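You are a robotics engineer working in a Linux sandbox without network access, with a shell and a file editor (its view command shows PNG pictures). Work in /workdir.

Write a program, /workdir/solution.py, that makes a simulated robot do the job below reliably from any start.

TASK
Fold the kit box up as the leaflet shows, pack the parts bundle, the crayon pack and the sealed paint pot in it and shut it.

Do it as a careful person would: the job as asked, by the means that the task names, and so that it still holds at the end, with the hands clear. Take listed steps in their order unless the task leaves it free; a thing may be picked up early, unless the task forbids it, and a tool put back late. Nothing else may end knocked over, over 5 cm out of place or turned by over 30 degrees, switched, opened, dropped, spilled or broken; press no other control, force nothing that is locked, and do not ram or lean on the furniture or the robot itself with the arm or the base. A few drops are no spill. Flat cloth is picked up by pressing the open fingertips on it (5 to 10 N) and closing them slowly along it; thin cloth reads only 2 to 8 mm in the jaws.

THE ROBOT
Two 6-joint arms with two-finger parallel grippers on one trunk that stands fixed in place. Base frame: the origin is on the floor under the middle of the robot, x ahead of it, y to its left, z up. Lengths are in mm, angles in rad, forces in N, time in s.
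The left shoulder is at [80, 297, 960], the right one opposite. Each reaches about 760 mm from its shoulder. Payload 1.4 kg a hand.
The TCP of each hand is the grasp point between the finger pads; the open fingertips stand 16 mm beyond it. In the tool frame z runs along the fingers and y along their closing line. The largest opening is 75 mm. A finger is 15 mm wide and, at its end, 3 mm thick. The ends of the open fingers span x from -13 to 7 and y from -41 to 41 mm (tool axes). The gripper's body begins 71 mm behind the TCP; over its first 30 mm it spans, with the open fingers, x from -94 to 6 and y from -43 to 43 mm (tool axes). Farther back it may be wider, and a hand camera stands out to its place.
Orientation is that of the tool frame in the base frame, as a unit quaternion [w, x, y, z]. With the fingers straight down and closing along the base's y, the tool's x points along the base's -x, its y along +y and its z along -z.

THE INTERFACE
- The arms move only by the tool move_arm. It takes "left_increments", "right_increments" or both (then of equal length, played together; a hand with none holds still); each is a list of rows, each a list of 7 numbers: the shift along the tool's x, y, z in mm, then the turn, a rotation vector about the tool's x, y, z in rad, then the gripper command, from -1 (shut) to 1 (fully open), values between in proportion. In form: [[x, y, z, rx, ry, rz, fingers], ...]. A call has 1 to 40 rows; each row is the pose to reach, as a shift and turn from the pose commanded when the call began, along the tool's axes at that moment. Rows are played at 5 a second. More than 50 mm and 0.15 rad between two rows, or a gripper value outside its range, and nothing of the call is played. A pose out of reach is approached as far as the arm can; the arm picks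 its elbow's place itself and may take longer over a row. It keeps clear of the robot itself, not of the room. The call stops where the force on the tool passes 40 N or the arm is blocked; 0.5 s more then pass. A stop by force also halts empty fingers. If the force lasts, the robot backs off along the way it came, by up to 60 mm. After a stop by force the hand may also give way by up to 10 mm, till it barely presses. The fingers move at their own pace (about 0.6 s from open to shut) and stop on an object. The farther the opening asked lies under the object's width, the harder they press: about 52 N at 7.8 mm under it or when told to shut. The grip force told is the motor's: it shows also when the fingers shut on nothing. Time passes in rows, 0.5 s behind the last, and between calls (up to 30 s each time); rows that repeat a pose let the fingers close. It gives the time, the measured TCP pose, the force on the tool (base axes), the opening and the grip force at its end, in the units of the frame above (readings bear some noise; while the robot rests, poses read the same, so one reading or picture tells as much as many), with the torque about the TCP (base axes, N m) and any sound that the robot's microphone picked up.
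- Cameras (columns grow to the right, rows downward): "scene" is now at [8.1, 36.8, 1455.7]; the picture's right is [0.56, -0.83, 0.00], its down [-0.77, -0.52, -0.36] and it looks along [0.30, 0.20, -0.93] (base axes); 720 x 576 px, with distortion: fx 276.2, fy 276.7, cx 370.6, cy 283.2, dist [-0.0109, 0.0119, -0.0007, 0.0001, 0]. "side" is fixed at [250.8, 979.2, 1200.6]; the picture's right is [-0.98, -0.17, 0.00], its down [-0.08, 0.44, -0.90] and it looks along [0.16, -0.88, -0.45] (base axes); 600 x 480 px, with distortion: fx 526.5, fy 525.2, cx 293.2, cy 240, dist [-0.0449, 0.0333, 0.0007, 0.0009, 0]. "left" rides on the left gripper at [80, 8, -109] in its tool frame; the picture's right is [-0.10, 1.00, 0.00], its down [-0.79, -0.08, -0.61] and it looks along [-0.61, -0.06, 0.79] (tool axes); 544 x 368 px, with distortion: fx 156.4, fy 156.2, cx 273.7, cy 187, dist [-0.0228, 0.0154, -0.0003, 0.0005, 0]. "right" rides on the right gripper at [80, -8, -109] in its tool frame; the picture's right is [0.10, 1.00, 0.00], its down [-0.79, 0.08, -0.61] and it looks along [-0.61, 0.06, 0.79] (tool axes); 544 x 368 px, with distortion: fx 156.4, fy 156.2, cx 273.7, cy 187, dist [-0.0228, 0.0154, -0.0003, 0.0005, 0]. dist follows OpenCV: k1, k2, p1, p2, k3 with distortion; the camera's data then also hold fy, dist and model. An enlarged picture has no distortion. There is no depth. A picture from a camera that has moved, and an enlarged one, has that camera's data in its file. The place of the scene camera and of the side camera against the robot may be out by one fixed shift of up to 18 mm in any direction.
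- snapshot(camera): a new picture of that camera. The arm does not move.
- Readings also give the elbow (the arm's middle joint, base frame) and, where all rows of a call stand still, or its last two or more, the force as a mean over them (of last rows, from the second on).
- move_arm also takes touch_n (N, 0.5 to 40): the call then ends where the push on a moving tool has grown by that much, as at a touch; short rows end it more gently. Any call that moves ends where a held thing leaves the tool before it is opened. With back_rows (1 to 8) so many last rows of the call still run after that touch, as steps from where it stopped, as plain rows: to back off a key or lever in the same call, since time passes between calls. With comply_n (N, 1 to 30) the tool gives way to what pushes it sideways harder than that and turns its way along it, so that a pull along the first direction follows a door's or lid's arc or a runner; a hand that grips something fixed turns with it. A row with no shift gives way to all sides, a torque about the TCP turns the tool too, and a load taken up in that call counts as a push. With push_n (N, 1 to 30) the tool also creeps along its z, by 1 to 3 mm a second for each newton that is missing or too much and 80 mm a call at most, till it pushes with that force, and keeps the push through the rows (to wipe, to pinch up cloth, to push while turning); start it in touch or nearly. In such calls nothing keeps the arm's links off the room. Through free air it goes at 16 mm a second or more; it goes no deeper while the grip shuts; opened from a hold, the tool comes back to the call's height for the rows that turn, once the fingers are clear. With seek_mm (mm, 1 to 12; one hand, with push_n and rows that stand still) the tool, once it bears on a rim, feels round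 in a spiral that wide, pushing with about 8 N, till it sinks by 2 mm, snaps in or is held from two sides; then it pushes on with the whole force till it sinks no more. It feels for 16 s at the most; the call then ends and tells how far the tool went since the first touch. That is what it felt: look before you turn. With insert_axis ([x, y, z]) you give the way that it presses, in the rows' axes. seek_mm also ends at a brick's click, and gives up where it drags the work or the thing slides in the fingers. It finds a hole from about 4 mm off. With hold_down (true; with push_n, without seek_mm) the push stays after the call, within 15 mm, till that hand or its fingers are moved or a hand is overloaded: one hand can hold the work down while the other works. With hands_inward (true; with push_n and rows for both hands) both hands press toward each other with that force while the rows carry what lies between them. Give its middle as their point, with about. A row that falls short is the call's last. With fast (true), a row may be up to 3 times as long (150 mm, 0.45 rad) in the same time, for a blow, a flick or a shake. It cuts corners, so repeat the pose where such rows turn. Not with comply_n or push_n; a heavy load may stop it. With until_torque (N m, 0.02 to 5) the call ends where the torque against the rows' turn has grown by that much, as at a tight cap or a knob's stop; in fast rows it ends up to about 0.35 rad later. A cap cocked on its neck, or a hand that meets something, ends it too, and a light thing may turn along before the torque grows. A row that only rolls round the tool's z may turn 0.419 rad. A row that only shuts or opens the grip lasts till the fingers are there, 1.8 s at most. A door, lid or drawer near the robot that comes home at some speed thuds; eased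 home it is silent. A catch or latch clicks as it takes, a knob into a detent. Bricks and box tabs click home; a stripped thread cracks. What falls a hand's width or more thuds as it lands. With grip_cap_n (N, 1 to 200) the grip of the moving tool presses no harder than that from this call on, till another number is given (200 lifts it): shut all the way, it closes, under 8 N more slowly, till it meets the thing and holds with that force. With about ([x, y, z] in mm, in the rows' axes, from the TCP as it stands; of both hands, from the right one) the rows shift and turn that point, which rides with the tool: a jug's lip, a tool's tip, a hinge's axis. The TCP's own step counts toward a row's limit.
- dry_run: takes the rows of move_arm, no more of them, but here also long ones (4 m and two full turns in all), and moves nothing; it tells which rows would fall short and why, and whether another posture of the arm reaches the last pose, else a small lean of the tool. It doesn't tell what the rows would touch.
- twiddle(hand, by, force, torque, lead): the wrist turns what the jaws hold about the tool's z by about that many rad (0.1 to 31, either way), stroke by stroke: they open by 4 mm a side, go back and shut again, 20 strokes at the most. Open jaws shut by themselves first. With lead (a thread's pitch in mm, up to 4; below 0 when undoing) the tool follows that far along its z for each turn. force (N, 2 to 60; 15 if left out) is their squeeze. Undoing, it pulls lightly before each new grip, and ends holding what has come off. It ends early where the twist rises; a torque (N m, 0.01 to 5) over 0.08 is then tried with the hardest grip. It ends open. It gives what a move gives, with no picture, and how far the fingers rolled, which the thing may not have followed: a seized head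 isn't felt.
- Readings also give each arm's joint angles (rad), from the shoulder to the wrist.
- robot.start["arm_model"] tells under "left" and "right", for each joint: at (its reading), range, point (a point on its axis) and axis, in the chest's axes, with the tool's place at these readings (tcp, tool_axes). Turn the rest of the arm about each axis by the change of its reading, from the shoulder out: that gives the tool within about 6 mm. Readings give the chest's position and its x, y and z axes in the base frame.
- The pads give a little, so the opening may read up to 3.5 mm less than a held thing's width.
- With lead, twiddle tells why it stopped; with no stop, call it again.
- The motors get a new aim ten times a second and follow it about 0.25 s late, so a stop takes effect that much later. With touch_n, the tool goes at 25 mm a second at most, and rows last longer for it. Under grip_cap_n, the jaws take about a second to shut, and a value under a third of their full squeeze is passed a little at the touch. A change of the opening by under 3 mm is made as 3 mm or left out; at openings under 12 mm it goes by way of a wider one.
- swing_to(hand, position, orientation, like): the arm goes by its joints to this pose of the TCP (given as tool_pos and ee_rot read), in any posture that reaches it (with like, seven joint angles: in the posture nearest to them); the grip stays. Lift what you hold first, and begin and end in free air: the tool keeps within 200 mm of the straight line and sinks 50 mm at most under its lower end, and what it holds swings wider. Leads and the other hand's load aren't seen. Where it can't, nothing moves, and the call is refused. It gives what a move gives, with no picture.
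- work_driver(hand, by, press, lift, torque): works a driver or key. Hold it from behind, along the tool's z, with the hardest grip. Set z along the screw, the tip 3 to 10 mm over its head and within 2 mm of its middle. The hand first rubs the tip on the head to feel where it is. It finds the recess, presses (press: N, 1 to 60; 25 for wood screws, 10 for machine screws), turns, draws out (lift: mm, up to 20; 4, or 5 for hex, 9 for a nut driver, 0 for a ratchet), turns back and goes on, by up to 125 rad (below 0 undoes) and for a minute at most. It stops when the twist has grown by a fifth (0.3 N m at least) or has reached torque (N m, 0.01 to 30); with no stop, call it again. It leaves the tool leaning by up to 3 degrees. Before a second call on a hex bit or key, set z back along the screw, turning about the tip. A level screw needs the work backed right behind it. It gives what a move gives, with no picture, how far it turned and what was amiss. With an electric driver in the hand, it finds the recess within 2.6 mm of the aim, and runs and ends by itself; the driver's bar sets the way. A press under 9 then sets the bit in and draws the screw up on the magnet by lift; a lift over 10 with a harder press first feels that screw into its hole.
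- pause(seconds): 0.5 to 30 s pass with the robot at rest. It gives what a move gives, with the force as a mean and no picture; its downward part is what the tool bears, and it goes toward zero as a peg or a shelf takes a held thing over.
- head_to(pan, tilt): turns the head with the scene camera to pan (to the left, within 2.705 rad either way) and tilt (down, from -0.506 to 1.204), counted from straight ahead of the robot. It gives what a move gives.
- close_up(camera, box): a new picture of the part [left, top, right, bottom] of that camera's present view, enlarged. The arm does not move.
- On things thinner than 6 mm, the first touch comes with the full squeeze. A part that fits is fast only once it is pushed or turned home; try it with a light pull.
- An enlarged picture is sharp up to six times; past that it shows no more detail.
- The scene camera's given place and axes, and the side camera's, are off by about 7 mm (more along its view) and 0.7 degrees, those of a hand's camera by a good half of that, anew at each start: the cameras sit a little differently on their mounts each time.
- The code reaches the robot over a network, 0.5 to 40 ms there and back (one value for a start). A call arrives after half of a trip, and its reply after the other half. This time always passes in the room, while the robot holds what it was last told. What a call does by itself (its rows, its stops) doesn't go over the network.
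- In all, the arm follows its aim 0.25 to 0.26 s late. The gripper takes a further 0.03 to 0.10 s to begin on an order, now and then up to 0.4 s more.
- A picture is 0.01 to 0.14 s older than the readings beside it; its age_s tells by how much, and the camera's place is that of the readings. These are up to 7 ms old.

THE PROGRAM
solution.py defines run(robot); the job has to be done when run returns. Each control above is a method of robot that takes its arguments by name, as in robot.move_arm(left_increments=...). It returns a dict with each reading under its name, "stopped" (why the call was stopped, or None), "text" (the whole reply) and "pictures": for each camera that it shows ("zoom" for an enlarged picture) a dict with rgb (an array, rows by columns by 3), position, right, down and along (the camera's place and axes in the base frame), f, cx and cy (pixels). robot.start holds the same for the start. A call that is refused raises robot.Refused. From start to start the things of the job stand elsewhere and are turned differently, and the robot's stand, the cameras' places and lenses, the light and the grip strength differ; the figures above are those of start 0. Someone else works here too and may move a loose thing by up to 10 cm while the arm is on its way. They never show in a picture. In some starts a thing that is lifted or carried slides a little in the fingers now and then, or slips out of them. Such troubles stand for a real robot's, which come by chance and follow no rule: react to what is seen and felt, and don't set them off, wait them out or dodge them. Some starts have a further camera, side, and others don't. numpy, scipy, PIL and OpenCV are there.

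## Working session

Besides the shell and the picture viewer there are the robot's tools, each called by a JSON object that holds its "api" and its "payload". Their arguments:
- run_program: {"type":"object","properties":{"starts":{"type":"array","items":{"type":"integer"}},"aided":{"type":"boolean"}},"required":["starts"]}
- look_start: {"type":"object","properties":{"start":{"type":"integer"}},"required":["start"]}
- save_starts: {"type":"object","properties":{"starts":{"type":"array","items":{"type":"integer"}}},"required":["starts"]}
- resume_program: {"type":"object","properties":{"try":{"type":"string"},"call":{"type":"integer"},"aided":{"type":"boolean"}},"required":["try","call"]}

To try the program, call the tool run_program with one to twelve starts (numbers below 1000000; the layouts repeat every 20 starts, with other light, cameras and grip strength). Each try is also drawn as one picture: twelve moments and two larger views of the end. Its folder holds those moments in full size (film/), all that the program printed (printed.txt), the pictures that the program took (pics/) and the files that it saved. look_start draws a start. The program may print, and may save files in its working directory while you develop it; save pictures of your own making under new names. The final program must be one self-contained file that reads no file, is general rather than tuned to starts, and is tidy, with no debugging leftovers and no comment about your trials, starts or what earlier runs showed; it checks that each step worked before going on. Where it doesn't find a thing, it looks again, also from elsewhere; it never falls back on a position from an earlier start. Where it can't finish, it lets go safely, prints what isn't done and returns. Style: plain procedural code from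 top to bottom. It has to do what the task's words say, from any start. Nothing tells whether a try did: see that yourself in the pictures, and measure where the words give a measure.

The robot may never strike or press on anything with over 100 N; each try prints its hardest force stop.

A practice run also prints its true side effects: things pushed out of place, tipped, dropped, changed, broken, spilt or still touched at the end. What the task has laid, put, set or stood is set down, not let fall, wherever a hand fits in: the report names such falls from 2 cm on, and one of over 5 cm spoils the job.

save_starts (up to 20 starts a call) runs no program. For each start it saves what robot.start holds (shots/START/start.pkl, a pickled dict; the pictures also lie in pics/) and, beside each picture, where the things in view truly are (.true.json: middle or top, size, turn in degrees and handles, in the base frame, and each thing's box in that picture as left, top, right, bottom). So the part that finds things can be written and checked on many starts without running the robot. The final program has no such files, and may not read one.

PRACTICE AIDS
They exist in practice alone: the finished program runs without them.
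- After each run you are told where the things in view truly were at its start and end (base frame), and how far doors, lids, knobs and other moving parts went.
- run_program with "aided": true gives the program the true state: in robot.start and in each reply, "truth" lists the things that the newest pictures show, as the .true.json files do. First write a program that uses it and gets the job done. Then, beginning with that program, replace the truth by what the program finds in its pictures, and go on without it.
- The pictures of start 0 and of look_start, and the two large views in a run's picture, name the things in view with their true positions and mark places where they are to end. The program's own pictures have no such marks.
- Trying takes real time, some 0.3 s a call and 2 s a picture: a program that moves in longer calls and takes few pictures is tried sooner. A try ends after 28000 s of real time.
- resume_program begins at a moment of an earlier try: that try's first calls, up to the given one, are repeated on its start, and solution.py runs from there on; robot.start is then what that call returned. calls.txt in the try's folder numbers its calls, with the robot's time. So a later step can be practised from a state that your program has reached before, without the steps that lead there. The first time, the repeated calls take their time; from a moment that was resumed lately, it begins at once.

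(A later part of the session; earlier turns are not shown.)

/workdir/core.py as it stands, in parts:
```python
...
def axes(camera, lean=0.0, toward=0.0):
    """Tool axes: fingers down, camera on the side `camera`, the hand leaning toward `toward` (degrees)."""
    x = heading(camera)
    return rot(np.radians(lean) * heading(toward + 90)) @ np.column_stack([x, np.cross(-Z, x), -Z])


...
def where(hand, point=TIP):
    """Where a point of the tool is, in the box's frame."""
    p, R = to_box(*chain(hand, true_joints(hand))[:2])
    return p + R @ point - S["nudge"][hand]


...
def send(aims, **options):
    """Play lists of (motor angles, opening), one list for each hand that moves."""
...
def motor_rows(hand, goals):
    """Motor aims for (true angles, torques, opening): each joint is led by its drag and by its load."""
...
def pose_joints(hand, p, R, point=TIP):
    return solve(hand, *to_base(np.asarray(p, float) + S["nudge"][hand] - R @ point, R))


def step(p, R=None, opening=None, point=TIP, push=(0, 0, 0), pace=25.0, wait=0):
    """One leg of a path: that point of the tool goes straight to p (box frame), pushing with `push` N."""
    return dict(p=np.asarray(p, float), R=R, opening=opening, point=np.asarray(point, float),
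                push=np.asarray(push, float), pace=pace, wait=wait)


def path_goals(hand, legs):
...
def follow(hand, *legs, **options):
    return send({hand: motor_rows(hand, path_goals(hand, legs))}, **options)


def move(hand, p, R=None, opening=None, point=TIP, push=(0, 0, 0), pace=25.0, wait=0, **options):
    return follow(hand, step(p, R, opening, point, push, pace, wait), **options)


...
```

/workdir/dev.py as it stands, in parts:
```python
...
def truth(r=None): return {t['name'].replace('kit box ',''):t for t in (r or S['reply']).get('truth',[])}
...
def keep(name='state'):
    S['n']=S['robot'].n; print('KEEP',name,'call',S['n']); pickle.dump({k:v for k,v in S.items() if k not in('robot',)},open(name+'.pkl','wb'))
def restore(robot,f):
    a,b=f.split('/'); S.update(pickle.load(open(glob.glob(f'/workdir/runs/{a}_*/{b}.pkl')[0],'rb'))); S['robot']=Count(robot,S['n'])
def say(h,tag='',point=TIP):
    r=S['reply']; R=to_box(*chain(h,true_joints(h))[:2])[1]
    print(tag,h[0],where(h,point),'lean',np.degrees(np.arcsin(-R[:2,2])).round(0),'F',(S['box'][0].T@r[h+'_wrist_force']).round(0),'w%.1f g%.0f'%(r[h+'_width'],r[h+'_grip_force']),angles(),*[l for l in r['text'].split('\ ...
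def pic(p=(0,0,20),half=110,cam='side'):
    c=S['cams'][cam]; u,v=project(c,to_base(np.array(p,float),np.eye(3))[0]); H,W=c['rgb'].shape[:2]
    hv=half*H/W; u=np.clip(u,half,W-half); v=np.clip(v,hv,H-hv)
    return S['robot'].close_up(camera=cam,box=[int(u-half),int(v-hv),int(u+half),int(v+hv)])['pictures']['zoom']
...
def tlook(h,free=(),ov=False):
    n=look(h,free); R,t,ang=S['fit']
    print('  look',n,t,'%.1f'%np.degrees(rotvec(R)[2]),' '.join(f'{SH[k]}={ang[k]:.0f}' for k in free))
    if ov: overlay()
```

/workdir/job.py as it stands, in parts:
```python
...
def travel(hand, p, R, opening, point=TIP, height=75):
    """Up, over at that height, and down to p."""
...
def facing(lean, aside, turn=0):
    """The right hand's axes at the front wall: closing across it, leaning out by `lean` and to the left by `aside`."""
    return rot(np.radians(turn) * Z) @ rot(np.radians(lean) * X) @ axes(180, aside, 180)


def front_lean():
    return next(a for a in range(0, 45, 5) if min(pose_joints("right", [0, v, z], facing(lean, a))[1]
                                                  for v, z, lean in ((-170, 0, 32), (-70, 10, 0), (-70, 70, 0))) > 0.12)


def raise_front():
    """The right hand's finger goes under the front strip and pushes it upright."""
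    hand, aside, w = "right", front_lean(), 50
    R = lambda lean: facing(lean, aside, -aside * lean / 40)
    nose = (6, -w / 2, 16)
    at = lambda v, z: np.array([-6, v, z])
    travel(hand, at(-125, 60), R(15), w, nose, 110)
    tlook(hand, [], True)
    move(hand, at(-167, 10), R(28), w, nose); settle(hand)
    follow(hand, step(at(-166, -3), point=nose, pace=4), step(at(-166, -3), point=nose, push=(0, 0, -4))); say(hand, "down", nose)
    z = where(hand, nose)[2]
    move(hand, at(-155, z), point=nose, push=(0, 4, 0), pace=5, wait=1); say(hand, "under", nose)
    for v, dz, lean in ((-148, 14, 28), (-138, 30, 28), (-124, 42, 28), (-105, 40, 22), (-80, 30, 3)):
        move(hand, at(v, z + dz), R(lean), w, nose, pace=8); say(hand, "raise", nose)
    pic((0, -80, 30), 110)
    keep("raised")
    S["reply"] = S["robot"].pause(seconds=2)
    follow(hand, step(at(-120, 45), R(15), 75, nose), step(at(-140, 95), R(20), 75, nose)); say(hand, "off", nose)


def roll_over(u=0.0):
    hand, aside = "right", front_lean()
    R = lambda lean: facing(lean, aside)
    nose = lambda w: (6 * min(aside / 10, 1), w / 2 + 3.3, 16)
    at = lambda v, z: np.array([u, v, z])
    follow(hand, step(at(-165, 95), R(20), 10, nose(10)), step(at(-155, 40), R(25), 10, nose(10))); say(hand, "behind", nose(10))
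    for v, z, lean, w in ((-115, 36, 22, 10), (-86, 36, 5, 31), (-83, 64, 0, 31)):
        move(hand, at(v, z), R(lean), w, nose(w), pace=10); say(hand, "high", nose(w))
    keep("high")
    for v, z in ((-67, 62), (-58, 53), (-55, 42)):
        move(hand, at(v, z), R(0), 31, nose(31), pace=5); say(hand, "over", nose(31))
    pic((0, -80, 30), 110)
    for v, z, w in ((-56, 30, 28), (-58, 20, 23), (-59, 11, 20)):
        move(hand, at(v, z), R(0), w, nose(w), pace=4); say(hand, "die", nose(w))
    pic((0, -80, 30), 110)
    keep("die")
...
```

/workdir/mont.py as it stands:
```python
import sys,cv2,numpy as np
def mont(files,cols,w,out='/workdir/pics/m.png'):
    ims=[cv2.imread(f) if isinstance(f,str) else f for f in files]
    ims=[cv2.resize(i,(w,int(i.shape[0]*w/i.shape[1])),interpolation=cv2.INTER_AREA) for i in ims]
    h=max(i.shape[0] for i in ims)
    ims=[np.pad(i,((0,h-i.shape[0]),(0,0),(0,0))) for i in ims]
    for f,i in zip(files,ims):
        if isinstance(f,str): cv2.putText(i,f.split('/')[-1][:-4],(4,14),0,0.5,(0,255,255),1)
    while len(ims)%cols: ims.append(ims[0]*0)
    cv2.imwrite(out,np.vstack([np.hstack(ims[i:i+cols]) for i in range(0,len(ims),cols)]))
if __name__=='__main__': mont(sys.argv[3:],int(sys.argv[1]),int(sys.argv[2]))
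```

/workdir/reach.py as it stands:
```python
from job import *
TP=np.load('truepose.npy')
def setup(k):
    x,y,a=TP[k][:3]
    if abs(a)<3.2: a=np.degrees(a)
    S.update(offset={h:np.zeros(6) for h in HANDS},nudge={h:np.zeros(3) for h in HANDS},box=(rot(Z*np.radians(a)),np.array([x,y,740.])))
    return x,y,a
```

View /workdir/pics/top.png

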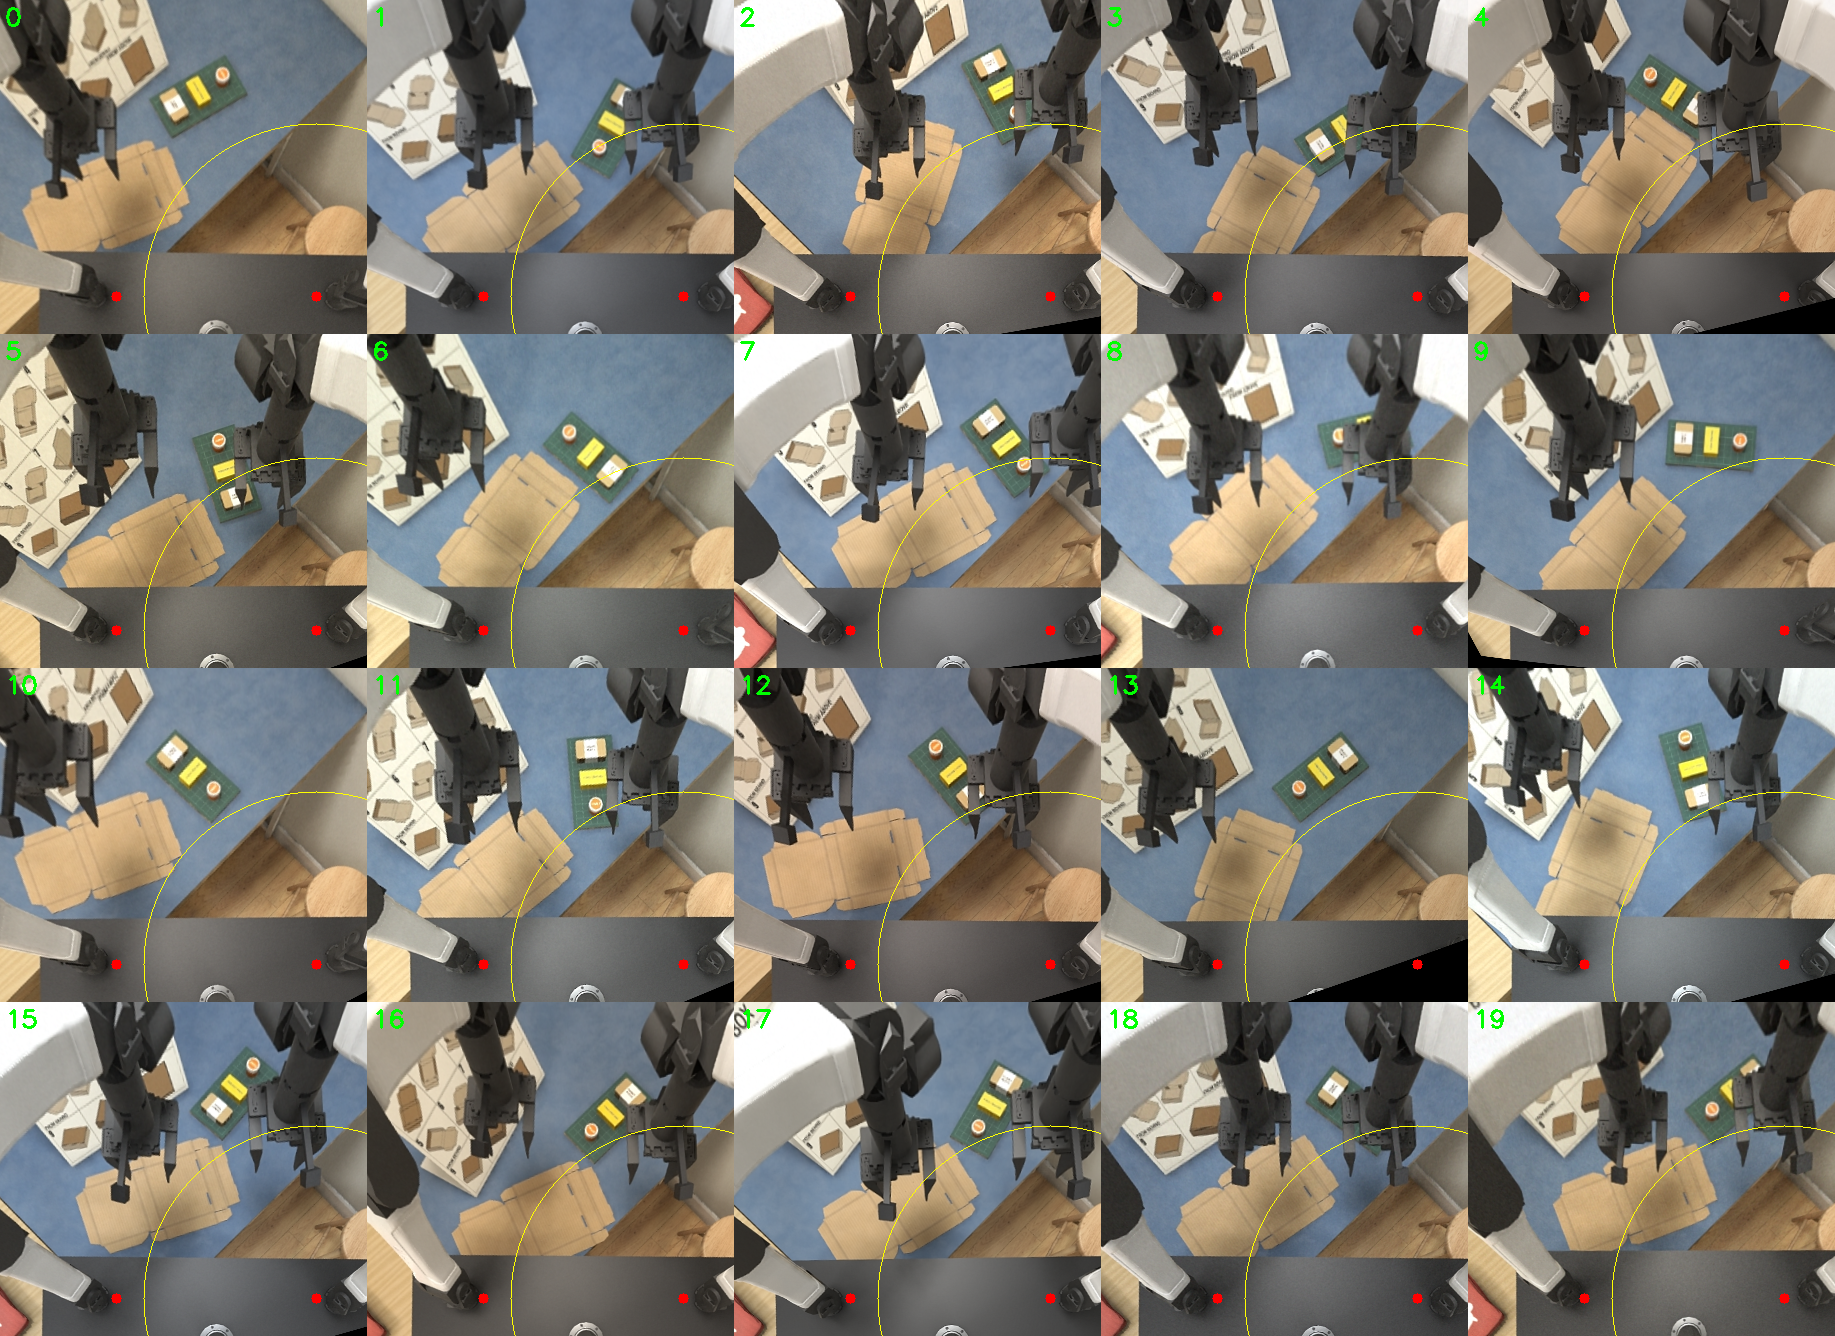

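```bash
cd /workdir; cat > r1.py <<'E'
from reach import *
def tip(t):
    R=rot(-np.radians(t)*X); P=np.array([0,121,0.]); return (lambda p:P+R@(np.array(p,float)-P)),R
for k in range(20):
    x,y,a=setup(k)
    out=[]
    for t in (0,32):
        f,Rt=tip(t)
        out.append(pose_joints('left',f([94,40,10]),Rt@axes(90,0,90))[1])
    best=[]
    for u in (-15,-35):
      best.append([round(min(pose_joints('right',[u,v,z],facing(l,s))[1] for v,z,l in ((-126,110,10),(-115,92,10),(-94,55,5),(-70,60,0),(-75,10,0))),2) for s in (0,10,20,30,40)])
    print(k,int(x),int(y),int(a),np.round(out,2).tolist(),np.array(best).tolist())
E
python3 r1.py
```

```text
0 359 255 22 [0.87, 0.62] [[-0.94, -0.57, -0.2, 0.17, 0.52], [-0.77, -0.41, -0.05, 0.32, 0.67]]
1 347 184 36 [0.92, 0.75] [[-0.48, -0.06, 0.37, 0.8, 1.22], [-0.29, 0.13, 0.56, 0.99, 1.17]]
2 421 122 71 [0.83, 0.63] [[-1.52, -1.17, -0.81, -0.44, -0.06], [-1.36, -1.02, -0.67, -0.3, 0.07]]
3 323 157 62 [0.91, 0.32] [[-0.79, -0.39, 0.03, 0.46, 0.9], [-0.61, -0.21, 0.2, 0.64, 1.07]]
4 431 137 53 [0.73, 0.86] [[-1.26, -0.85, -0.43, 0.0, 0.44], [-1.07, -0.67, -0.25, 0.18, 0.61]]
5 299 150 25 [0.97, 0.68] [[0.21, 0.59, 0.93, 1.1, 0.9], [0.38, 0.71, 0.97, 1.01, 0.82]]
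6 406 192 52 [0.82, 0.79] [[-1.35, -0.93, -0.49, -0.05, 0.4], [-1.16, -0.75, -0.31, 0.14, 0.58]]
7 380 55 28 [0.68, 1.01] [[0.25, 0.6, 0.9, 1.1, 0.89], [0.36, 0.65, 0.94, 1.0, 0.8]]
8 392 165 43 [0.81, 0.83] [[-0.84, -0.42, 0.03, 0.48, 0.93], [-0.65, -0.23, 0.22, 0.67, 1.12]]
9 341 170 47 [0.95, 0.57] [[-0.58, -0.16, 0.29, 0.74, 1.19], [-0.39, 0.03, 0.48, 0.93, 1.17]]
10 403 273 19 [0.74, 0.56] [[-1.29, -0.93, -0.56, -0.2, 0.15], [-1.13, -0.77, -0.41, -0.05, 0.3]]
11 335 210 39 [0.95, 0.71] [[-0.65, -0.23, 0.2, 0.63, 1.05], [-0.46, -0.04, 0.39, 0.82, 1.24]]
12 363 231 12 [0.84, 0.54] [[-0.63, -0.31, 0.01, 0.33, 0.63], [-0.49, -0.17, 0.14, 0.45, 0.74]]
13 333 202 69 [0.88, 0.31] [[-1.33, -0.94, -0.53, -0.1, 0.32], [-1.15, -0.76, -0.36, 0.07, 0.49]]
14 376 249 68 [0.95, 0.54] [[-1.94, -1.54, -1.12, -0.69, -0.26], [-1.76, -1.36, -0.94, -0.52, -0.09]]
15 390 109 18 [0.68, 1.01] [[0.0, 0.4, 0.8, 1.19, 1.0], [0.18, 0.57, 0.94, 1.12, 0.92]]
16 310 93 24 [0.89, 0.73] [[0.5, 0.76, 1.02, 0.93, 0.73], [0.55, 0.8, 1.05, 0.85, 0.66]]
17 367 93 31 [0.78, 0.89] [[0.11, 0.53, 0.88, 1.18, 0.97], [0.3, 0.63, 0.92, 1.09, 0.88]]
18 376 121 35 [0.8, 0.87] [[-0.22, 0.21, 0.65, 1.1, 1.13], [-0.02, 0.4, 0.84, 1.15, 1.03]]
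19 365 97 20 [0.75, 1.03] [[0.23, 0.63, 0.96, 1.1, 0.89], [0.41, 0.73, 0.99, 1.01, 0.81]]
```

```bash
cd /workdir; python3 - <<'E'
s=open('job.py').read()
i=s.index('def front_lean')
s=s[:i]+'''def front_lean():
    return next((a for a in range(10, 40, 5) if min(pose_joints("right", [-25, v, z], facing(lean, a))[1]
                                                    for v, z, lean in ((-126, 110, 10), (-94, 55, 5), (-75, 10, 0))) > 0.12), 40)


def together(legs, **options):
    """Both hands follow their legs, row for row."""
    return send({hand: motor_rows(hand, path_goals(hand, legs[hand])) for hand in legs}, **options)


def tipped(tilt, push=(0, 0, 0), pace=25.0):
    """The left hand's leg that tips the box, held by its right side, about the lid's hinge."""
    R, pivot = rot(-np.radians(tilt) * X), np.array([0, 121.0, 0])
    return step(pivot + R @ ([94, 45, 10] - pivot), R @ axes(90, 8, 90), 0, push=push, pace=pace)


def hold_side():
    hand, R = "left", axes(90, 8, 90)
    travel(hand, np.array([101, 45, 65.0]), R, 46)
    tlook(hand, ["right side"])
    move(hand, [101, 45, 10], R, 46, pace=15)
    follow(hand, step([98, 45, 10], R, 20, wait=1), step([94, 45, 10], R, 0, wait=3), grip_cap_n=200); say(hand, "side")


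def raise_front(u=-25.0):
    """The left hand tips the box and lowers it again past the right hand's fingers."""
    hand, aside = "right", front_lean()
    R = lambda lean: facing(lean, aside)
    nose = (6, 3.3, 16)
    follow("left", *[tipped(t) for t in (8, 16, 24, 32)]); say("left", "tipped")
    pic((0, -40, 60), 150)
    travel(hand, np.array([u, -150, 190.0]), R(10), 0, nose, 190)
    follow(hand, step([u, -140, 108], R(10), 0, nose), step([u, -126, 108], R(10), 0, nose)); say(hand, "beside", nose)
    pic((0, -40, 60), 150)
    keep("tipped")
    path = np.array([(32, -126, 108, 10), (24, -120, 104, 10), (16, -115, 92, 10), (8, -106, 76, 8), (0, -94, 55, 5)])
    for a, b in zip(path, path[1:]):
        rows = np.linspace(a, b, 4)[1:]
        together({"left": [tipped(t, pace=99) for t, _, _, _ in rows],
                  hand: [step([u, v, z], R(lean), 0, nose, pace=99) for _, v, z, lean in rows]}); say(hand, "lower", nose)
    follow("left", tipped(0, (0, 0, -8))); say("left", "down")
    pic((0, -40, 40), 130)
    keep("raised")


def roll_over(u=-25.0):
    hand, aside = "right", front_lean()
    R = lambda lean: facing(lean, aside)
    nose = lambda w: (6, w / 2 + 3.3, 16)
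    at = lambda v, z: np.array([u, v, z])
    move(hand, at(-83, 64), R(0), 34, nose(34), pace=6); say(hand, "high", nose(34))
    for v, z in ((-67, 62), (-58, 53), (-53, 42)):
        move(hand, at(v, z), R(0), 34, nose(34), pace=5); say(hand, "over", nose(34))
    pic((0, -80, 30), 110)
    keep("over")
    for v, z, w in ((-54, 30, 31), (-57, 20, 25), (-59, 11, 20)):
        move(hand, at(v, z), R(0), w, nose(w), pace=4); say(hand, "die", nose(w))
    pic((0, -80, 30), 110)
    keep("die")
    move(hand, at(-70, 11), R(0), 0, nose(9.4), pace=4, wait=4, grip_cap_n=200); say(hand, "squeeze", nose(9.4))
    pic((0, -80, 30), 110)
'''
open('job.py','w').write(s)
E
cat > solution.py <<'E'
import sys; sys.path.insert(0,'/workdir')
from job import *
def run(robot):
    restore(robot,'034/ears')
    hold_side(); raise_front()
    if truth()['front wall']['now']>40: roll_over()
    keep()
E
```

```text
(no output)
```

{"api": "resume_program", "payload": {"try": "034_start18", "call": 98, "aided": true}}

```text
start 18: the program ran to its end; ended at 175 s after 17 calls; force stops 0; side effects: kit box right side is still touched; kit box inner is still touched; picture: runs/043_start18/film.png
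truly, at the start (base frame, mm): kit box middle [376.0, 122.0, 741.0], turned 35.0 degrees; parts bundle middle [658.0, -39.0, 755.0], turned -37.0 degrees; kit box inside top [375.0, 123.0, 743.0], turned 35.0 degrees; crayon pack middle [610.0, -103.0, 755.0], turned -37.0 degrees; sealed paint pot middle [563.0, -168.0, 759.0], turned -37.0 degrees; kit box left side middle [284.0, 57.0, 741.0], turned to 0.0 degrees (shut 90.0, open 0.0); kit box left front ear middle [342.0, -25.0, 741.0], turned to 0.0 degrees (shut 90.0, open 0.0); kit box back wall middle [319.0, 204.0, 741.0], turned to -0.0 degrees (shut 90.0, open 0.0); kit box left back ear middle [227.0, 139.0, 741.0], turned to 0.0 degrees (shut 90.0, open 0.0); kit box front wall middle [434.0, 40.0, 741.0], turned to -0.0 degrees (shut 90.0, open 0.0); kit box wall top middle [446.0, 22.0, 741.0], turned to 0.0 degrees (shut 90.0, open 0.0); kit box right side middle [468.0, 187.0, 741.0], turned to 0.0 degrees (shut 90.0, open 0.0); kit box inner wall middle [459.0, 4.0, 741.0], turned to 0.0 degrees (shut 90.0, open 0.0); kit box lid middle [264.0, 282.0, 741.0], turned to 0.0 degrees (shut 90.0, open 0.0); kit box right back ear middle [411.0, 268.0, 741.0], turned to 0.0 degrees (shut 90.0, open 0.0); kit box left lid wing middle [178.0, 225.0, 741.0], turned to 0.0 degrees (shut 90.0, open 0.0)
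truly, at the end (base frame, mm): kit box middle [371.0, 131.0, 742.0], turned 35.0 degrees; parts bundle middle [658.0, -39.0, 755.0], turned -37.0 degrees; kit box inside top [370.0, 132.0, 743.0], turned 35.0 degrees; crayon pack middle [610.0, -103.0, 755.0], turned -37.0 degrees; sealed paint pot middle [563.0, -168.0, 759.0], turned -37.0 degrees; kit box inner wall middle [443.0, 27.0, 778.0], turned to 12.1 degrees (shut 90.0, open 0.0); kit box right side middle [449.0, 185.0, 760.0], turned to 86.7 degrees (shut 90.0, open 0.0); kit box wall top middle [439.0, 34.0, 758.0], turned to 35.5 degrees (shut 90.0, open 0.0); kit box right back ear middle [393.0, 267.0, 760.0], turned to -1.4 degrees (shut 90.0, open 0.0); kit box front wall middle [428.0, 50.0, 748.0], turned to 21.8 degrees (shut 90.0, open 0.0); kit box left front ear middle [352.0, 17.0, 767.0], turned to 80.1 degrees (shut 90.0, open 0.0); kit box back wall middle [314.0, 213.0, 742.0], turned to -0.2 degrees (shut 90.0, open 0.0); kit box right front ear middle [480.0, 103.0, 761.0], turned to 73.2 degrees (shut 90.0, open 0.0); kit box right lid wing middle [344.0, 351.0, 754.0], turned to 0.2 degrees (shut 90.0, open 0.0); kit box left side middle [288.0, 73.0, 759.0], turned to 65.6 degrees (shut 90.0, open 0.0); kit box lid middle [261.0, 290.0, 754.0], turned to 9.5 degrees (shut 90.0, open 0.0)
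truly, parts that move: kit box left side turns from 90 (shut) to 0 (open) degrees: 0 at the start, 0 to 65.6 on the way, 65.6 at the end; kit box left front ear turns from 90 (shut) to 0 (open) degrees: 0 at the start, 0 to 80.3 on the way, 80.1 at the end; kit box back wall turns from 90 (shut) to 0 (open) degrees: -0 at the start, -0.8 to 3.2 on the way, -0.2 at the end; kit box left back ear turns from 90 (shut) to 0 (open) degrees: 0 at the start, -0.4 to 0 on the way, -0.4 at the end; kit box front wall turns from 90 (shut) to 0 (open) degrees: -0 at the start, -0 to 23.3 on the way, 21.8 at the end; kit box wall top turns from 90 (shut) to 0 (open) degrees: 0 at the start, 0 to 35.5 on the way, 35.5 at the end; kit box right side turns from 90 (shut) to 0 (open) degrees: 0 at the start, 0 to 90.6 on the way, 86.7 at the end; kit box inner wall turns from 90 (shut) to 0 (open) degrees: 0 at the start, 0 to 12.7 on the way, 12.1 at the end
  look 85 [ 1.3  5.3 -0.2] 0.8 RS=67
side l [95.9 41.8 11.2] lean [-0.  9.] F [ 4. -2. -0.] w1.9 g58 LS=66 RS=90 RFE=70 box 385,125,742 36 t0
tipped l [93.7 64.  47.9] lean [-0. 39.] F [ 3. -3. -1.] w1.9 g58 BW=3 LID=27 box 370,141,803 36 t31
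beside r [ -25.  -127.3  104.3] lean [-10.  -9.] F [-0. -0.  0.] w0.0 g38 LFE=80
KEEP tipped call 109
lower r [ -27.  -125.4   99.6] lean [-10.  -9.] F [ 5. -1.  1.] w0.0 g38 FW=6 WT=4 IW=3 LID=19 box 374,138,792 36 t23
lower r [ -31.7 -129.8   79. ] lean [-9. -7.] F [-4. -4.  0.] w0.0 g38 FW=12 WT=10 IW=9 LID=13 box 376,132,776 35 t16
lower r [ -35.3 -129.2   59. ] lean [-8. -4.] F [-0. -4.  0.] w0.0 g39 RS=86 RFE=72 FW=20 WT=18 IW=13 BW=0 LID=10 box 376,128,761 35 t9
lower r [ -38.  -119.9   40.1] lean [-7. -0.] F [-3. -4. -0.] w0.0 g38 FW=23 WT=34 box 372,131,743 35 t1
down l [88.8 53.2  8.9] lean [2. 7.] F [-0.  6.  9.] w2.3 g58 RFE=73 box 371,131,742 35 t0
KEEP raised call 115
KEEP state call 115
```

```bash
cd /workdir; python3 mont.py 3 640 runs/043_start18/pics/*zoom.png
```

```text
(no output)
```

View /workdir/pics/m.png

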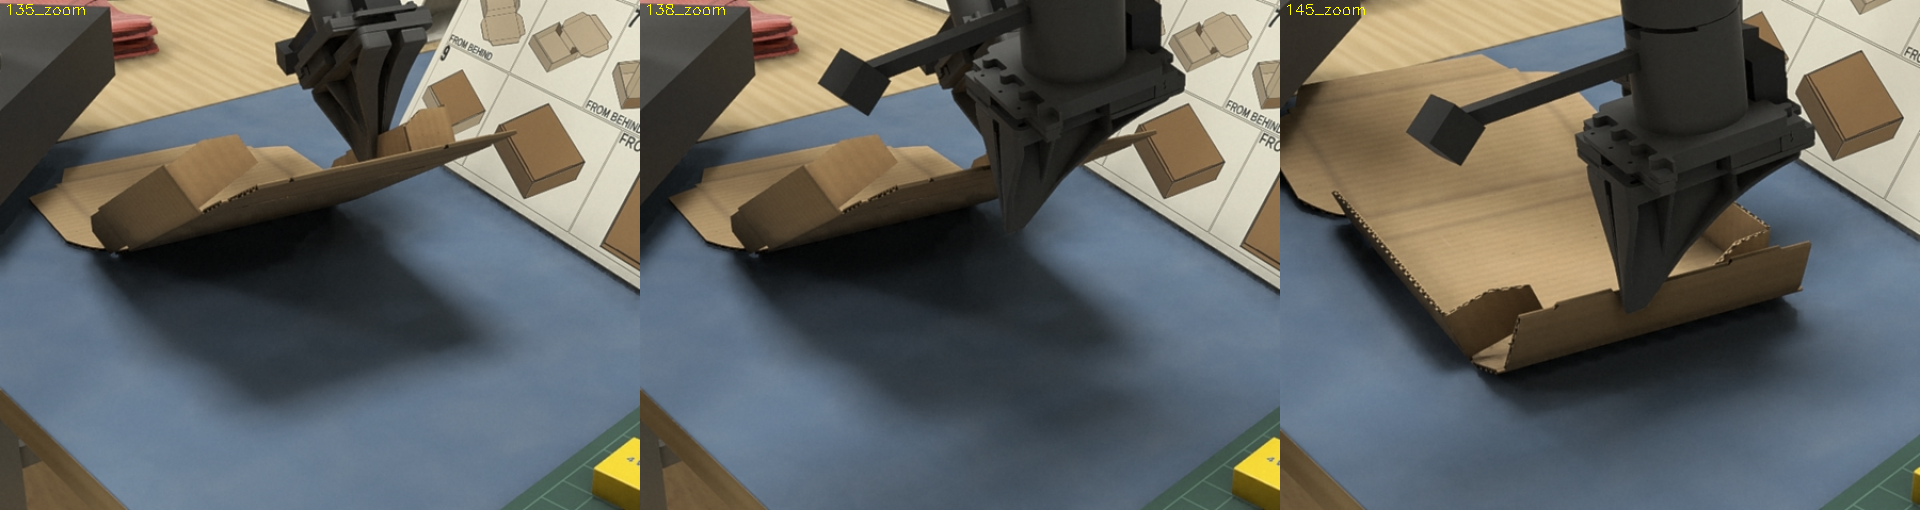

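```bash
cd /workdir; python3 - <<'E'
s=open('job.py').read()
s=s.replace('''def tipped(tilt, push=(0, 0, 0), pace=25.0):''','''def tipped(tilt, push=(0, 0, 0), pace=25.0, out=18):''')
s=s.replace('''    return step(pivot + R @ ([94, 45, 10] - pivot), R @ axes(90, 8, 90), 0, push=push, pace=pace)''',
'''    lean = rot(np.radians(out) * Y)
    return step(pivot + R @ ([94, 45, 1] + lean @ (9 * Z) - pivot), R @ lean @ axes(90, 8, 90), 0, push=push, pace=pace)''')
s=s.replace('''    hand, R = "left", axes(90, 8, 90)
    travel(hand, np.array([101, 45, 65.0]), R, 46)
    tlook(hand, ["right side"])
    move(hand, [101, 45, 10], R, 46, pace=15)
    follow(hand, step([98, 45, 10], R, 20, wait=1), step([94, 45, 10], R, 0, wait=3), grip_cap_n=200); say(hand, "side")''',
'''    hand, p, R = "left", tipped(0)["p"], tipped(0)["R"]
    travel(hand, p - 58 * R[:, 2], R, 40)
    tlook(hand, ["right side"])
    follow(hand, step(p + 5 * Z, R, 40, pace=15), step(p, R, 30, pace=5), step(p, R, 0, wait=3), grip_cap_n=200); say(hand, "side")''')
s=s.replace('''together({"left": [tipped(t, pace=99) for t, _, _, _ in rows],
                  hand: [step([u, v, z], R(lean), 0, nose, pace=99) for _, v, z, lean in rows]})''','''together({"left": [tipped(t, (0, -2, 0), pace=99) for t, _, _, _ in rows],
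                  hand: [step([u, v, z], R(lean), 0, nose, (0, 2, 2), pace=99) for _, v, z, lean in rows]})''')
s=s.replace('''    follow("left", tipped(0, (0, 0, -8))); say("left", "down")''','''    follow("left", tipped(0, (0, -2, -8))); say("left", "down")''')
open('job.py','w').write(s)
E
```

```text
(no output)
```

{"api": "resume_program", "payload": {"try": "034_start18", "call": 98, "aided": true}}

```text
start 18: the program ran to its end; ended at 185 s after 27 calls; force stops 0; side effects: kit box right side is still touched; kit box inner is still touched; picture: runs/044_start18/film.png
truly, at the start (base frame, mm): kit box middle [376.0, 122.0, 741.0], turned 35.0 degrees; parts bundle middle [658.0, -39.0, 755.0], turned -37.0 degrees; kit box inside top [375.0, 123.0, 743.0], turned 35.0 degrees; crayon pack middle [610.0, -103.0, 755.0], turned -37.0 degrees; sealed paint pot middle [563.0, -168.0, 759.0], turned -37.0 degrees; kit box left side middle [284.0, 57.0, 741.0], turned to 0.0 degrees (shut 90.0, open 0.0); kit box left front ear middle [342.0, -25.0, 741.0], turned to 0.0 degrees (shut 90.0, open 0.0); kit box back wall middle [319.0, 204.0, 741.0], turned to -0.0 degrees (shut 90.0, open 0.0); kit box left back ear middle [227.0, 139.0, 741.0], turned to 0.0 degrees (shut 90.0, open 0.0); kit box front wall middle [434.0, 40.0, 741.0], turned to -0.0 degrees (shut 90.0, open 0.0); kit box wall top middle [446.0, 22.0, 741.0], turned to 0.0 degrees (shut 90.0, open 0.0); kit box right side middle [468.0, 187.0, 741.0], turned to 0.0 degrees (shut 90.0, open 0.0); kit box inner wall middle [459.0, 4.0, 741.0], turned to 0.0 degrees (shut 90.0, open 0.0); kit box lid middle [264.0, 282.0, 741.0], turned to 0.0 degrees (shut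 90.0, open 0.0); kit box right back ear middle [411.0, 268.0, 741.0], turned to 0.0 degrees (shut 90.0, open 0.0); kit box left lid wing middle [178.0, 225.0, 741.0], turned to 0.0 degrees (shut 90.0, open 0.0)
truly, at the end (base frame, mm): kit box middle [387.0, 126.0, 741.0], turned 35.0 degrees; parts bundle middle [658.0, -39.0, 755.0], turned -37.0 degrees; kit box inside top [386.0, 127.0, 743.0], turned 35.0 degrees; crayon pack middle [610.0, -103.0, 755.0], turned -37.0 degrees; sealed paint pot middle [563.0, -168.0, 759.0], turned -37.0 degrees; kit box wall top middle [432.0, 62.0, 782.0], turned to 8.2 degrees (shut 90.0, open 0.0); kit box front wall middle [433.0, 60.0, 760.0], turned to 95.0 degrees (shut 90.0, open 0.0); kit box inner wall middle [428.0, 68.0, 802.0], turned to 6.7 degrees (shut 90.0, open 0.0); kit box right side middle [469.0, 183.0, 759.0], turned to 73.2 degrees (shut 90.0, open 0.0); kit box right back ear middle [412.0, 264.0, 759.0], turned to -1.5 degrees (shut 90.0, open 0.0); kit box left front ear middle [362.0, 18.0, 768.0], turned to 100.6 degrees (shut 90.0, open 0.0); kit box right front ear middle [492.0, 112.0, 765.0], turned to 107.1 degrees (shut 90.0, open 0.0); kit box back wall middle [330.0, 208.0, 741.0], turned to 0.1 degrees (shut 90.0, open 0.0); kit box left side middle [303.0, 67.0, 758.0], turned to 63.6 degrees (shut 90.0, open 0.0); kit box right lid wing middle [358.0, 347.0, 742.0], turned to 0.6 degrees (shut 90.0, open 0.0); kit box lid middle [275.0, 286.0, 742.0], turned to -0.1 degrees (shut 90.0, open 0.0)
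truly, parts that move: kit box left side turns from 90 (shut) to 0 (open) degrees: 0 at the start, 0 to 65.6 on the way, 63.6 at the end; kit box left front ear turns from 90 (shut) to 0 (open) degrees: 0 at the start, 0 to 111.8 on the way, 100.6 at the end; kit box back wall turns from 90 (shut) to 0 (open) degrees: -0 at the start, -0 to 14 on the way, 0.1 at the end; kit box left back ear turns from 90 (shut) to 0 (open) degrees: 0 at the start, -0.4 to 0 on the way, -0.4 at the end; kit box front wall turns from 90 (shut) to 0 (open) degrees: -0 at the start, -0 to 98.4 on the way, 95 at the end; kit box wall top turns from 90 (shut) to 0 (open) degrees: 0 at the start, 0 to 10.2 on the way, 8.2 at the end; kit box right side turns from 90 (shut) to 0 (open) degrees: 0 at the start, 0 to 85.6 on the way, 73.2 at the end; kit box inner wall turns from 90 (shut) to 0 (open) degrees: 0 at the start, 0 to 8.8 on the way, 6.7 at the end
  look 157 [ 1.3  7.4 -0. ] 1.1 RS=67
side l [92.4 43.9  8.9] lean [19.  8.] F [1. 1. 2.] w2.3 g58 LS=66 RS=71 RFE=70 box 380,122,742 36 t0
tipped l [95.9 64.3 48.3] lean [18. 37.] F [ 1. -1. -1.] w1.9 g59 BW=14 LID=12 box 370,140,807 36 t31
beside r [ -23.9 -127.4  105.3] lean [-10. -10.] F [ 8. -0.  1.] w0.0 g42 LFE=80
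KEEP tipped call 108
lower r [ -24.4 -120.1  105.6] lean [-10. -10.] F [11. -4.  1.] w0.0 g42 RS=79 FW=9 WT=5 IW=4 RBE=-3 BW=11 LID=10 box 374,141,804 32 t25
lower r [ -24.3 -121.7   91.8] lean [-10.  -9.] F [ 1. -4.  2.] w0.0 g42 RS=86 FW=15 WT=8 IW=7 BW=9 LID=7 box 373,140,797 29 t21
lower r [ -23.9 -106.9   75.7] lean [-11.  -8.] F [ 3. -3.  2.] w0.0 g42 RS=78 RFE=76 FW=49 WT=10 IW=9 BW=5 LID=4 box 381,130,769 32 t11
lower r [-23.8 -92.1  56.2] lean [-11.  -6.] F [ 4. -3.  2.] w0.0 g42 RS=74 LFE=84 RFE=86 FW=79 WT=7 IW=6 BW=1 LID=1 box 386,123,748 34 t3
down l [100.2  37.5   8.6] lean [17.  9.] F [1. 2. 8.] w2.3 g58  box 387,124,745 34 t2
KEEP raised call 114
high r [-26.1 -92.4  58.6] lean [-10.   1.] F [-13.  -4.  -1.] w33.8 g0 LFE=87 RFE=88 FW=85 WT=4 IW=3 box 387,123,744 34 t1
over r [-26.3 -81.4  58.3] lean [-10.   2.] F [-7. -4.  0.] w33.8 g0 RS=73 LFE=92 RFE=92 FW=91 box 387,123,743 34 t1
over r [-24.2 -78.1  54.5] lean [-10.   3.] F [ 1. -3.  4.] w33.8 g0 LFE=98 RFE=103 FW=94 box 387,125,742 35 t0
over r [-23.2 -76.7  50.8] lean [-11.   3.] F [ 0. -4.  6.] w33.8 g0 LFE=104 RFE=110 FW=96 box 387,126,741 35 t0
KEEP over call 119
die r [-23.2 -78.   41.8] lean [-11.   4.] F [ 0. -4.  9.] w30.4 g0 LFE=106 RFE=118 WT=7
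die r [-22.  -79.7  31.4] lean [-11.   4.] F [-0. -5.  8.] w25.1 g0 LFE=110 RFE=127 FW=98 IW=6
die r [-21.6 -80.7  25. ] lean [-11.   4.] F [-0. -3.  7.] w19.8 g0 LS=64 RFE=131
KEEP die call 123
squeeze r [-20.3 -81.7  20.1] lean [-12.   2.] F [ 1. -1.  3.] w0.0 g44 LFE=101 RFE=107 FW=95
KEEP state call 125
```

```bash
cd /workdir; python3 - <<'E'
s=open('job.py').read()
i=s.index('def roll_over')
s=s[:i]+'''def guide(hand, legs, lag, within=3.5, tries=2, shift=lambda: 0, tag="guide"):
    """Follow the legs against a load: the aim is led on by what the hand has fallen short. Gives that lead."""
    for leg in legs:
        for _ in range(tries):
            follow(hand, dict(leg, p=leg["p"] + shift() + lag))
            miss = leg["p"] + shift() - where(hand, leg["point"])
            lag = np.clip(lag + 0.8 * miss, -30, 30)
            say(hand, f"{tag} {miss.round()}", leg["point"])
            if np.linalg.norm(miss) < within:
                break
    return lag


def roll_over(u=-25.0):
    hand, aside = "right", front_lean()
    R = facing(0, aside)
    nose = lambda w: (6, w / 2 + 3.3, 16)
    leg = lambda v, z, w, push=(0, 0, 0): step([u, v, z], R, w, nose(w), push, pace=7)
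    follow("left", tipped(0, (0, -3, -12), out=-1)); say("left", "upright")
    shift = lambda: (where("left") - [94, 45, 0]) * [1, 1, 0]
    lag = guide(hand, [leg(-84, 67, 40, (0, 3, 0)), leg(-70, 65, 40, (0, 5, -1)), leg(-60, 58, 40, (0, 4, -3)),
                       leg(-53, 49, 40, (0, 2, -5)), leg(-50, 40, 40, (0, 0, -6))], np.zeros(3), shift=shift, tag="over")
    pic((0, -80, 30), 110)
    keep("over")
    guide(hand, [leg(-51, 30, 36, (0, 0, -6)), leg(-54, 20, 28, (0, 0, -5)), leg(-57, 11, 23, (0, 0, -4))], lag, shift=shift, tag="die")
    pic((0, -80, 30), 110)
    keep("die")
    move(hand, np.array([u, -70, 11]) + shift(), R, 0, nose(9.4), pace=4, wait=4, grip_cap_n=200); say(hand, "squeeze", nose(9.4))
    pic((0, -80, 30), 110)
'''
open('job.py','w').write(s)
E
cat > solution.py <<'E'
import sys; sys.path.insert(0,'/workdir')
from job import *
def run(robot):
    restore(robot,'044/raised')
    roll_over()
    keep()
E
```

```text
(no output)
```

{"api": "resume_program", "payload": {"try": "044_start18", "call": 114, "aided": true}}

```text
start 18: the program ran to its end; ended at 202 s after 32 calls; force stops 0; side effects: kit box right side is still touched; kit box inner is still touched; picture: runs/045_start18/film.png
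truly, at the start (base frame, mm): kit box middle [376.0, 122.0, 741.0], turned 35.0 degrees; parts bundle middle [658.0, -39.0, 755.0], turned -37.0 degrees; kit box inside top [375.0, 123.0, 743.0], turned 35.0 degrees; crayon pack middle [610.0, -103.0, 755.0], turned -37.0 degrees; sealed paint pot middle [563.0, -168.0, 759.0], turned -37.0 degrees; kit box left side middle [284.0, 57.0, 741.0], turned to 0.0 degrees (shut 90.0, open 0.0); kit box left front ear middle [342.0, -25.0, 741.0], turned to 0.0 degrees (shut 90.0, open 0.0); kit box back wall middle [319.0, 204.0, 741.0], turned to -0.0 degrees (shut 90.0, open 0.0); kit box left back ear middle [227.0, 139.0, 741.0], turned to 0.0 degrees (shut 90.0, open 0.0); kit box front wall middle [434.0, 40.0, 741.0], turned to -0.0 degrees (shut 90.0, open 0.0); kit box wall top middle [446.0, 22.0, 741.0], turned to 0.0 degrees (shut 90.0, open 0.0); kit box right side middle [468.0, 187.0, 741.0], turned to 0.0 degrees (shut 90.0, open 0.0); kit box inner wall middle [459.0, 4.0, 741.0], turned to 0.0 degrees (shut 90.0, open 0.0); kit box lid middle [264.0, 282.0, 741.0], turned to 0.0 degrees (shut 90.0, open 0.0); kit box right back ear middle [411.0, 268.0, 741.0], turned to 0.0 degrees (shut 90.0, open 0.0); kit box left lid wing middle [178.0, 225.0, 741.0], turned to 0.0 degrees (shut 90.0, open 0.0)
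truly, at the end (base frame, mm): kit box middle [387.0, 124.0, 741.0], turned 34.0 degrees; parts bundle middle [658.0, -39.0, 755.0], turned -37.0 degrees; kit box inside top [386.0, 125.0, 743.0], turned 34.0 degrees; crayon pack middle [610.0, -103.0, 755.0], turned -37.0 degrees; sealed paint pot middle [563.0, -168.0, 759.0], turned -37.0 degrees; kit box wall top middle [433.0, 56.0, 782.0], turned to 4.5 degrees (shut 90.0, open 0.0); kit box inner wall middle [432.0, 58.0, 803.0], turned to 3.7 degrees (shut 90.0, open 0.0); kit box front wall middle [433.0, 56.0, 760.0], turned to 88.8 degrees (shut 90.0, open 0.0); kit box right side middle [464.0, 177.0, 760.0], turned to 91.8 degrees (shut 90.0, open 0.0); kit box right back ear middle [408.0, 259.0, 760.0], turned to -1.5 degrees (shut 90.0, open 0.0); kit box left front ear middle [364.0, 13.0, 768.0], turned to 89.0 degrees (shut 90.0, open 0.0); kit box right front ear middle [489.0, 99.0, 759.0], turned to 89.5 degrees (shut 90.0, open 0.0); kit box back wall middle [330.0, 207.0, 742.0], turned to 0.1 degrees (shut 90.0, open 0.0); kit box left side middle [303.0, 66.0, 759.0], turned to 65.6 degrees (shut 90.0, open 0.0); kit box right lid wing middle [360.0, 345.0, 742.0], turned to 0.6 degrees (shut 90.0, open 0.0); kit box lid middle [276.0, 285.0, 742.0], turned to -0.1 degrees (shut 90.0, open 0.0)
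truly, parts that move: kit box left side turns from 90 (shut) to 0 (open) degrees: 0 at the start, 0 to 65.6 on the way, 65.6 at the end; kit box left front ear turns from 90 (shut) to 0 (open) degrees: 0 at the start, 0 to 93.2 on the way, 89 at the end; kit box back wall turns from 90 (shut) to 0 (open) degrees: -0 at the start, -0 to 14 on the way, 0.1 at the end; kit box left back ear turns from 90 (shut) to 0 (open) degrees: 0 at the start, -0.4 to 0 on the way, -0.4 at the end; kit box front wall turns from 90 (shut) to 0 (open) degrees: -0 at the start, -0 to 90.9 on the way, 88.8 at the end; kit box wall top turns from 90 (shut) to 0 (open) degrees: 0 at the start, 0 to 11 on the way, 4.5 at the end; kit box right side turns from 90 (shut) to 0 (open) degrees: 0 at the start, 0 to 92.1 on the way, 91.8 at the end; kit box inner wall turns from 90 (shut) to 0 (open) degrees: 0 at the start, 0 to 8.8 on the way, 3.7 at the end
 g0  box 386,124,742 34 t0
   ! None ['right hand out of reach, approached as far as the arm can: row 2 (row 2: the arm would meet the other arm; short by 3.0 mm and 0.0 rad)']
over [  0.  24. -11.] r [-22.4 -83.5  60.4] lean [-8.  4.] F [ 0. -1. -1.] w39.9 g0  box 387,124,742 34 t0
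   ! None ['right hand out of reach, approached as far as the arm can: row 2 (row 2: the arm would meet the other arm; short by 5.0 mm and 0.0 rad)']
over [ -0.  27. -20.] r [-22.3 -84.2  59.7] lean [-8.  4.] F [ 2. -1.  1.] w39.9 g0 
   ! None ['right hand out of reach, approached as far as the arm can: row 2 (row 2: the arm would meet the other arm; short by 7.0 mm and 0.0 rad)']
over [ -0.  29. -18.] r [-22.3 -86.   58.2] lean [-8.  4.] F [-6. -2.  0.] w39.9 g0 LFE=90
KEEP over call 130
   ! None ['right hand out of reach, approached as far as the arm can: row 2 (row 2: the arm would meet the other arm; short by 7.0 mm and 0.0 rad)']
die [ -0.  29. -25.] r [-22.5 -86.7  54.8] lean [-8.  5.] F [ 5. -1.  1.] w35.7 g0 
   ! None ['right hand out of reach, approached as far as the arm can: row 2 (row 2: the arm would meet the other arm; short by 10.0 mm and 0.0 rad)']
die [ -0.  30. -25.] r [-22.  -87.7  55.2] lean [-8.  5.] F [ 1. -1. -1.] w35.7 g0 
   ! None ['right hand out of reach, approached as far as the arm can: row 2 (row 2: the arm would meet the other arm; short by 8.0 mm and 0.0 rad)']
die [  0.  32. -33.] r [-22.4 -92.9  52.8] lean [-8.  5.] F [ 1. -0.  0.] w27.7 g0 LFE=88 FW=87 box 387,124,741 34 t0
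   ! None ['right hand out of reach, approached as far as the arm can: row 2 (row 2: the arm would meet the other arm; short by 9.0 mm and 0.0 rad)']
die [ -0.  33. -34.] r [-21.9 -93.7  53.7] lean [-8.  6.] F [-2. -0.  0.] w27.7 g0 
   ! None ['right hand out of reach, approached as far as the arm can: row 2 (row 2: the arm would meet the other arm; short by 9.0 mm and 0.0 rad)']
die [  1.  33. -43.] r [-22.4 -97.1  53.5] lean [-8.  6.] F [ 4. -0.  2.] w22.4 g0 FW=85 WT=4
   ! None ['right hand out of reach, approached as far as the arm can: row 2 (row 2: the arm would meet the other arm; short by 10.0 mm and 0.0 rad)']
die [  0.  34. -42.] r [-22.6 -98.   53.1] lean [-8.  6.] F [ 0. -0.  1.] w22.4 g0 
KEEP die call 143
   ! None ['right hand out of reach, approached as far as the arm can: row 11 (row 11: the arm would meet the other arm; short by 10.0 mm and 0.017 rad)']
squeeze r [-19.6 -92.3  33.5] lean [-10.   3.] F [-4. -2. -0.] w0.0 g44 FW=89
KEEP state call 146
```

```bash
cd /workdir; head -8 runs/045_start18/printed.txt | cut -c1-200; python3 mont.py 2 800 runs/045_start18/film/*1[01]*.png; ls runs/045_start18/film; grep -h "meet the other" runs/0*/printed.txt | wc -l; sed -n 128,135p runs/045_start18/calls.txt | cut -c1-300
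```

```text
upright l [96.8 37.  10. ] lean [-1. 10.] F [ 4. -1. 10.] w2.3 g58 RS=92 RFE=89 FW=81 box 387,123,743 34 t1
over [ 2. -4.  7.] r [-24.8 -87.8  60. ] lean [-10.  -1.] F [-0. -2. -1.] w39.9 g0 LFE=88 FW=87 WT=4 IW=3 box 387,124,744 34 t1
over [ 3. -3.  3.] r [-25.  -88.3  64.1] lean [-9. -1.] F [-12.  -3.  -2.] w39.9 g0  box 387,123,743 34 t1
over [3. 1. 1.] r [-24.9 -77.8  63.9] lean [-9. -1.] F [-12.  -6.  -1.] w39.5 g0 LFE=92 FW=91 WT=8 IW=6 box 386,124,743 34 t1
over [ 3.  8. -3.] r [-25.4 -74.7  61.4] lean [-8.  0.] F [-12.  -6.   2.] w39.5 g0 RFE=91 WT=11 IW=8 box 386,124,742 34 t1
   ! None ['right hand out of reach, approached as far as the arm can: row 2 (row 2: the arm would meet the other arm; short by 6.0 mm and 0.0 rad)']
over [ 3. 14. -4.] r [-25.7 -81.5  62.1] lean [-8.  2.] F [-5. -2. -2.] w39.9 g0 WT=6 IW=5
   ! None ['right hand out of reach, approached as far as the arm can: row 3 (row 3: the arm would meet the other arm; short by 12.0 mm and 0.0 rad)']
00_147s.png
01_155s.png
02_155s.png
03_164s.png
04_164s.png
05_174s.png
06_174s.png
07_183s.png
08_183s.png
09_193s.png
10_193s.png
11_202s.png
13
128 187.4 s move_arm
129 188.1 s swing_to
130 188.1 s close_up
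131 189.3 s move_arm
132 190.0 s swing_to
133 190.9 s move_arm
134 191.7 s swing_to
135 192.6 s move_arm
```

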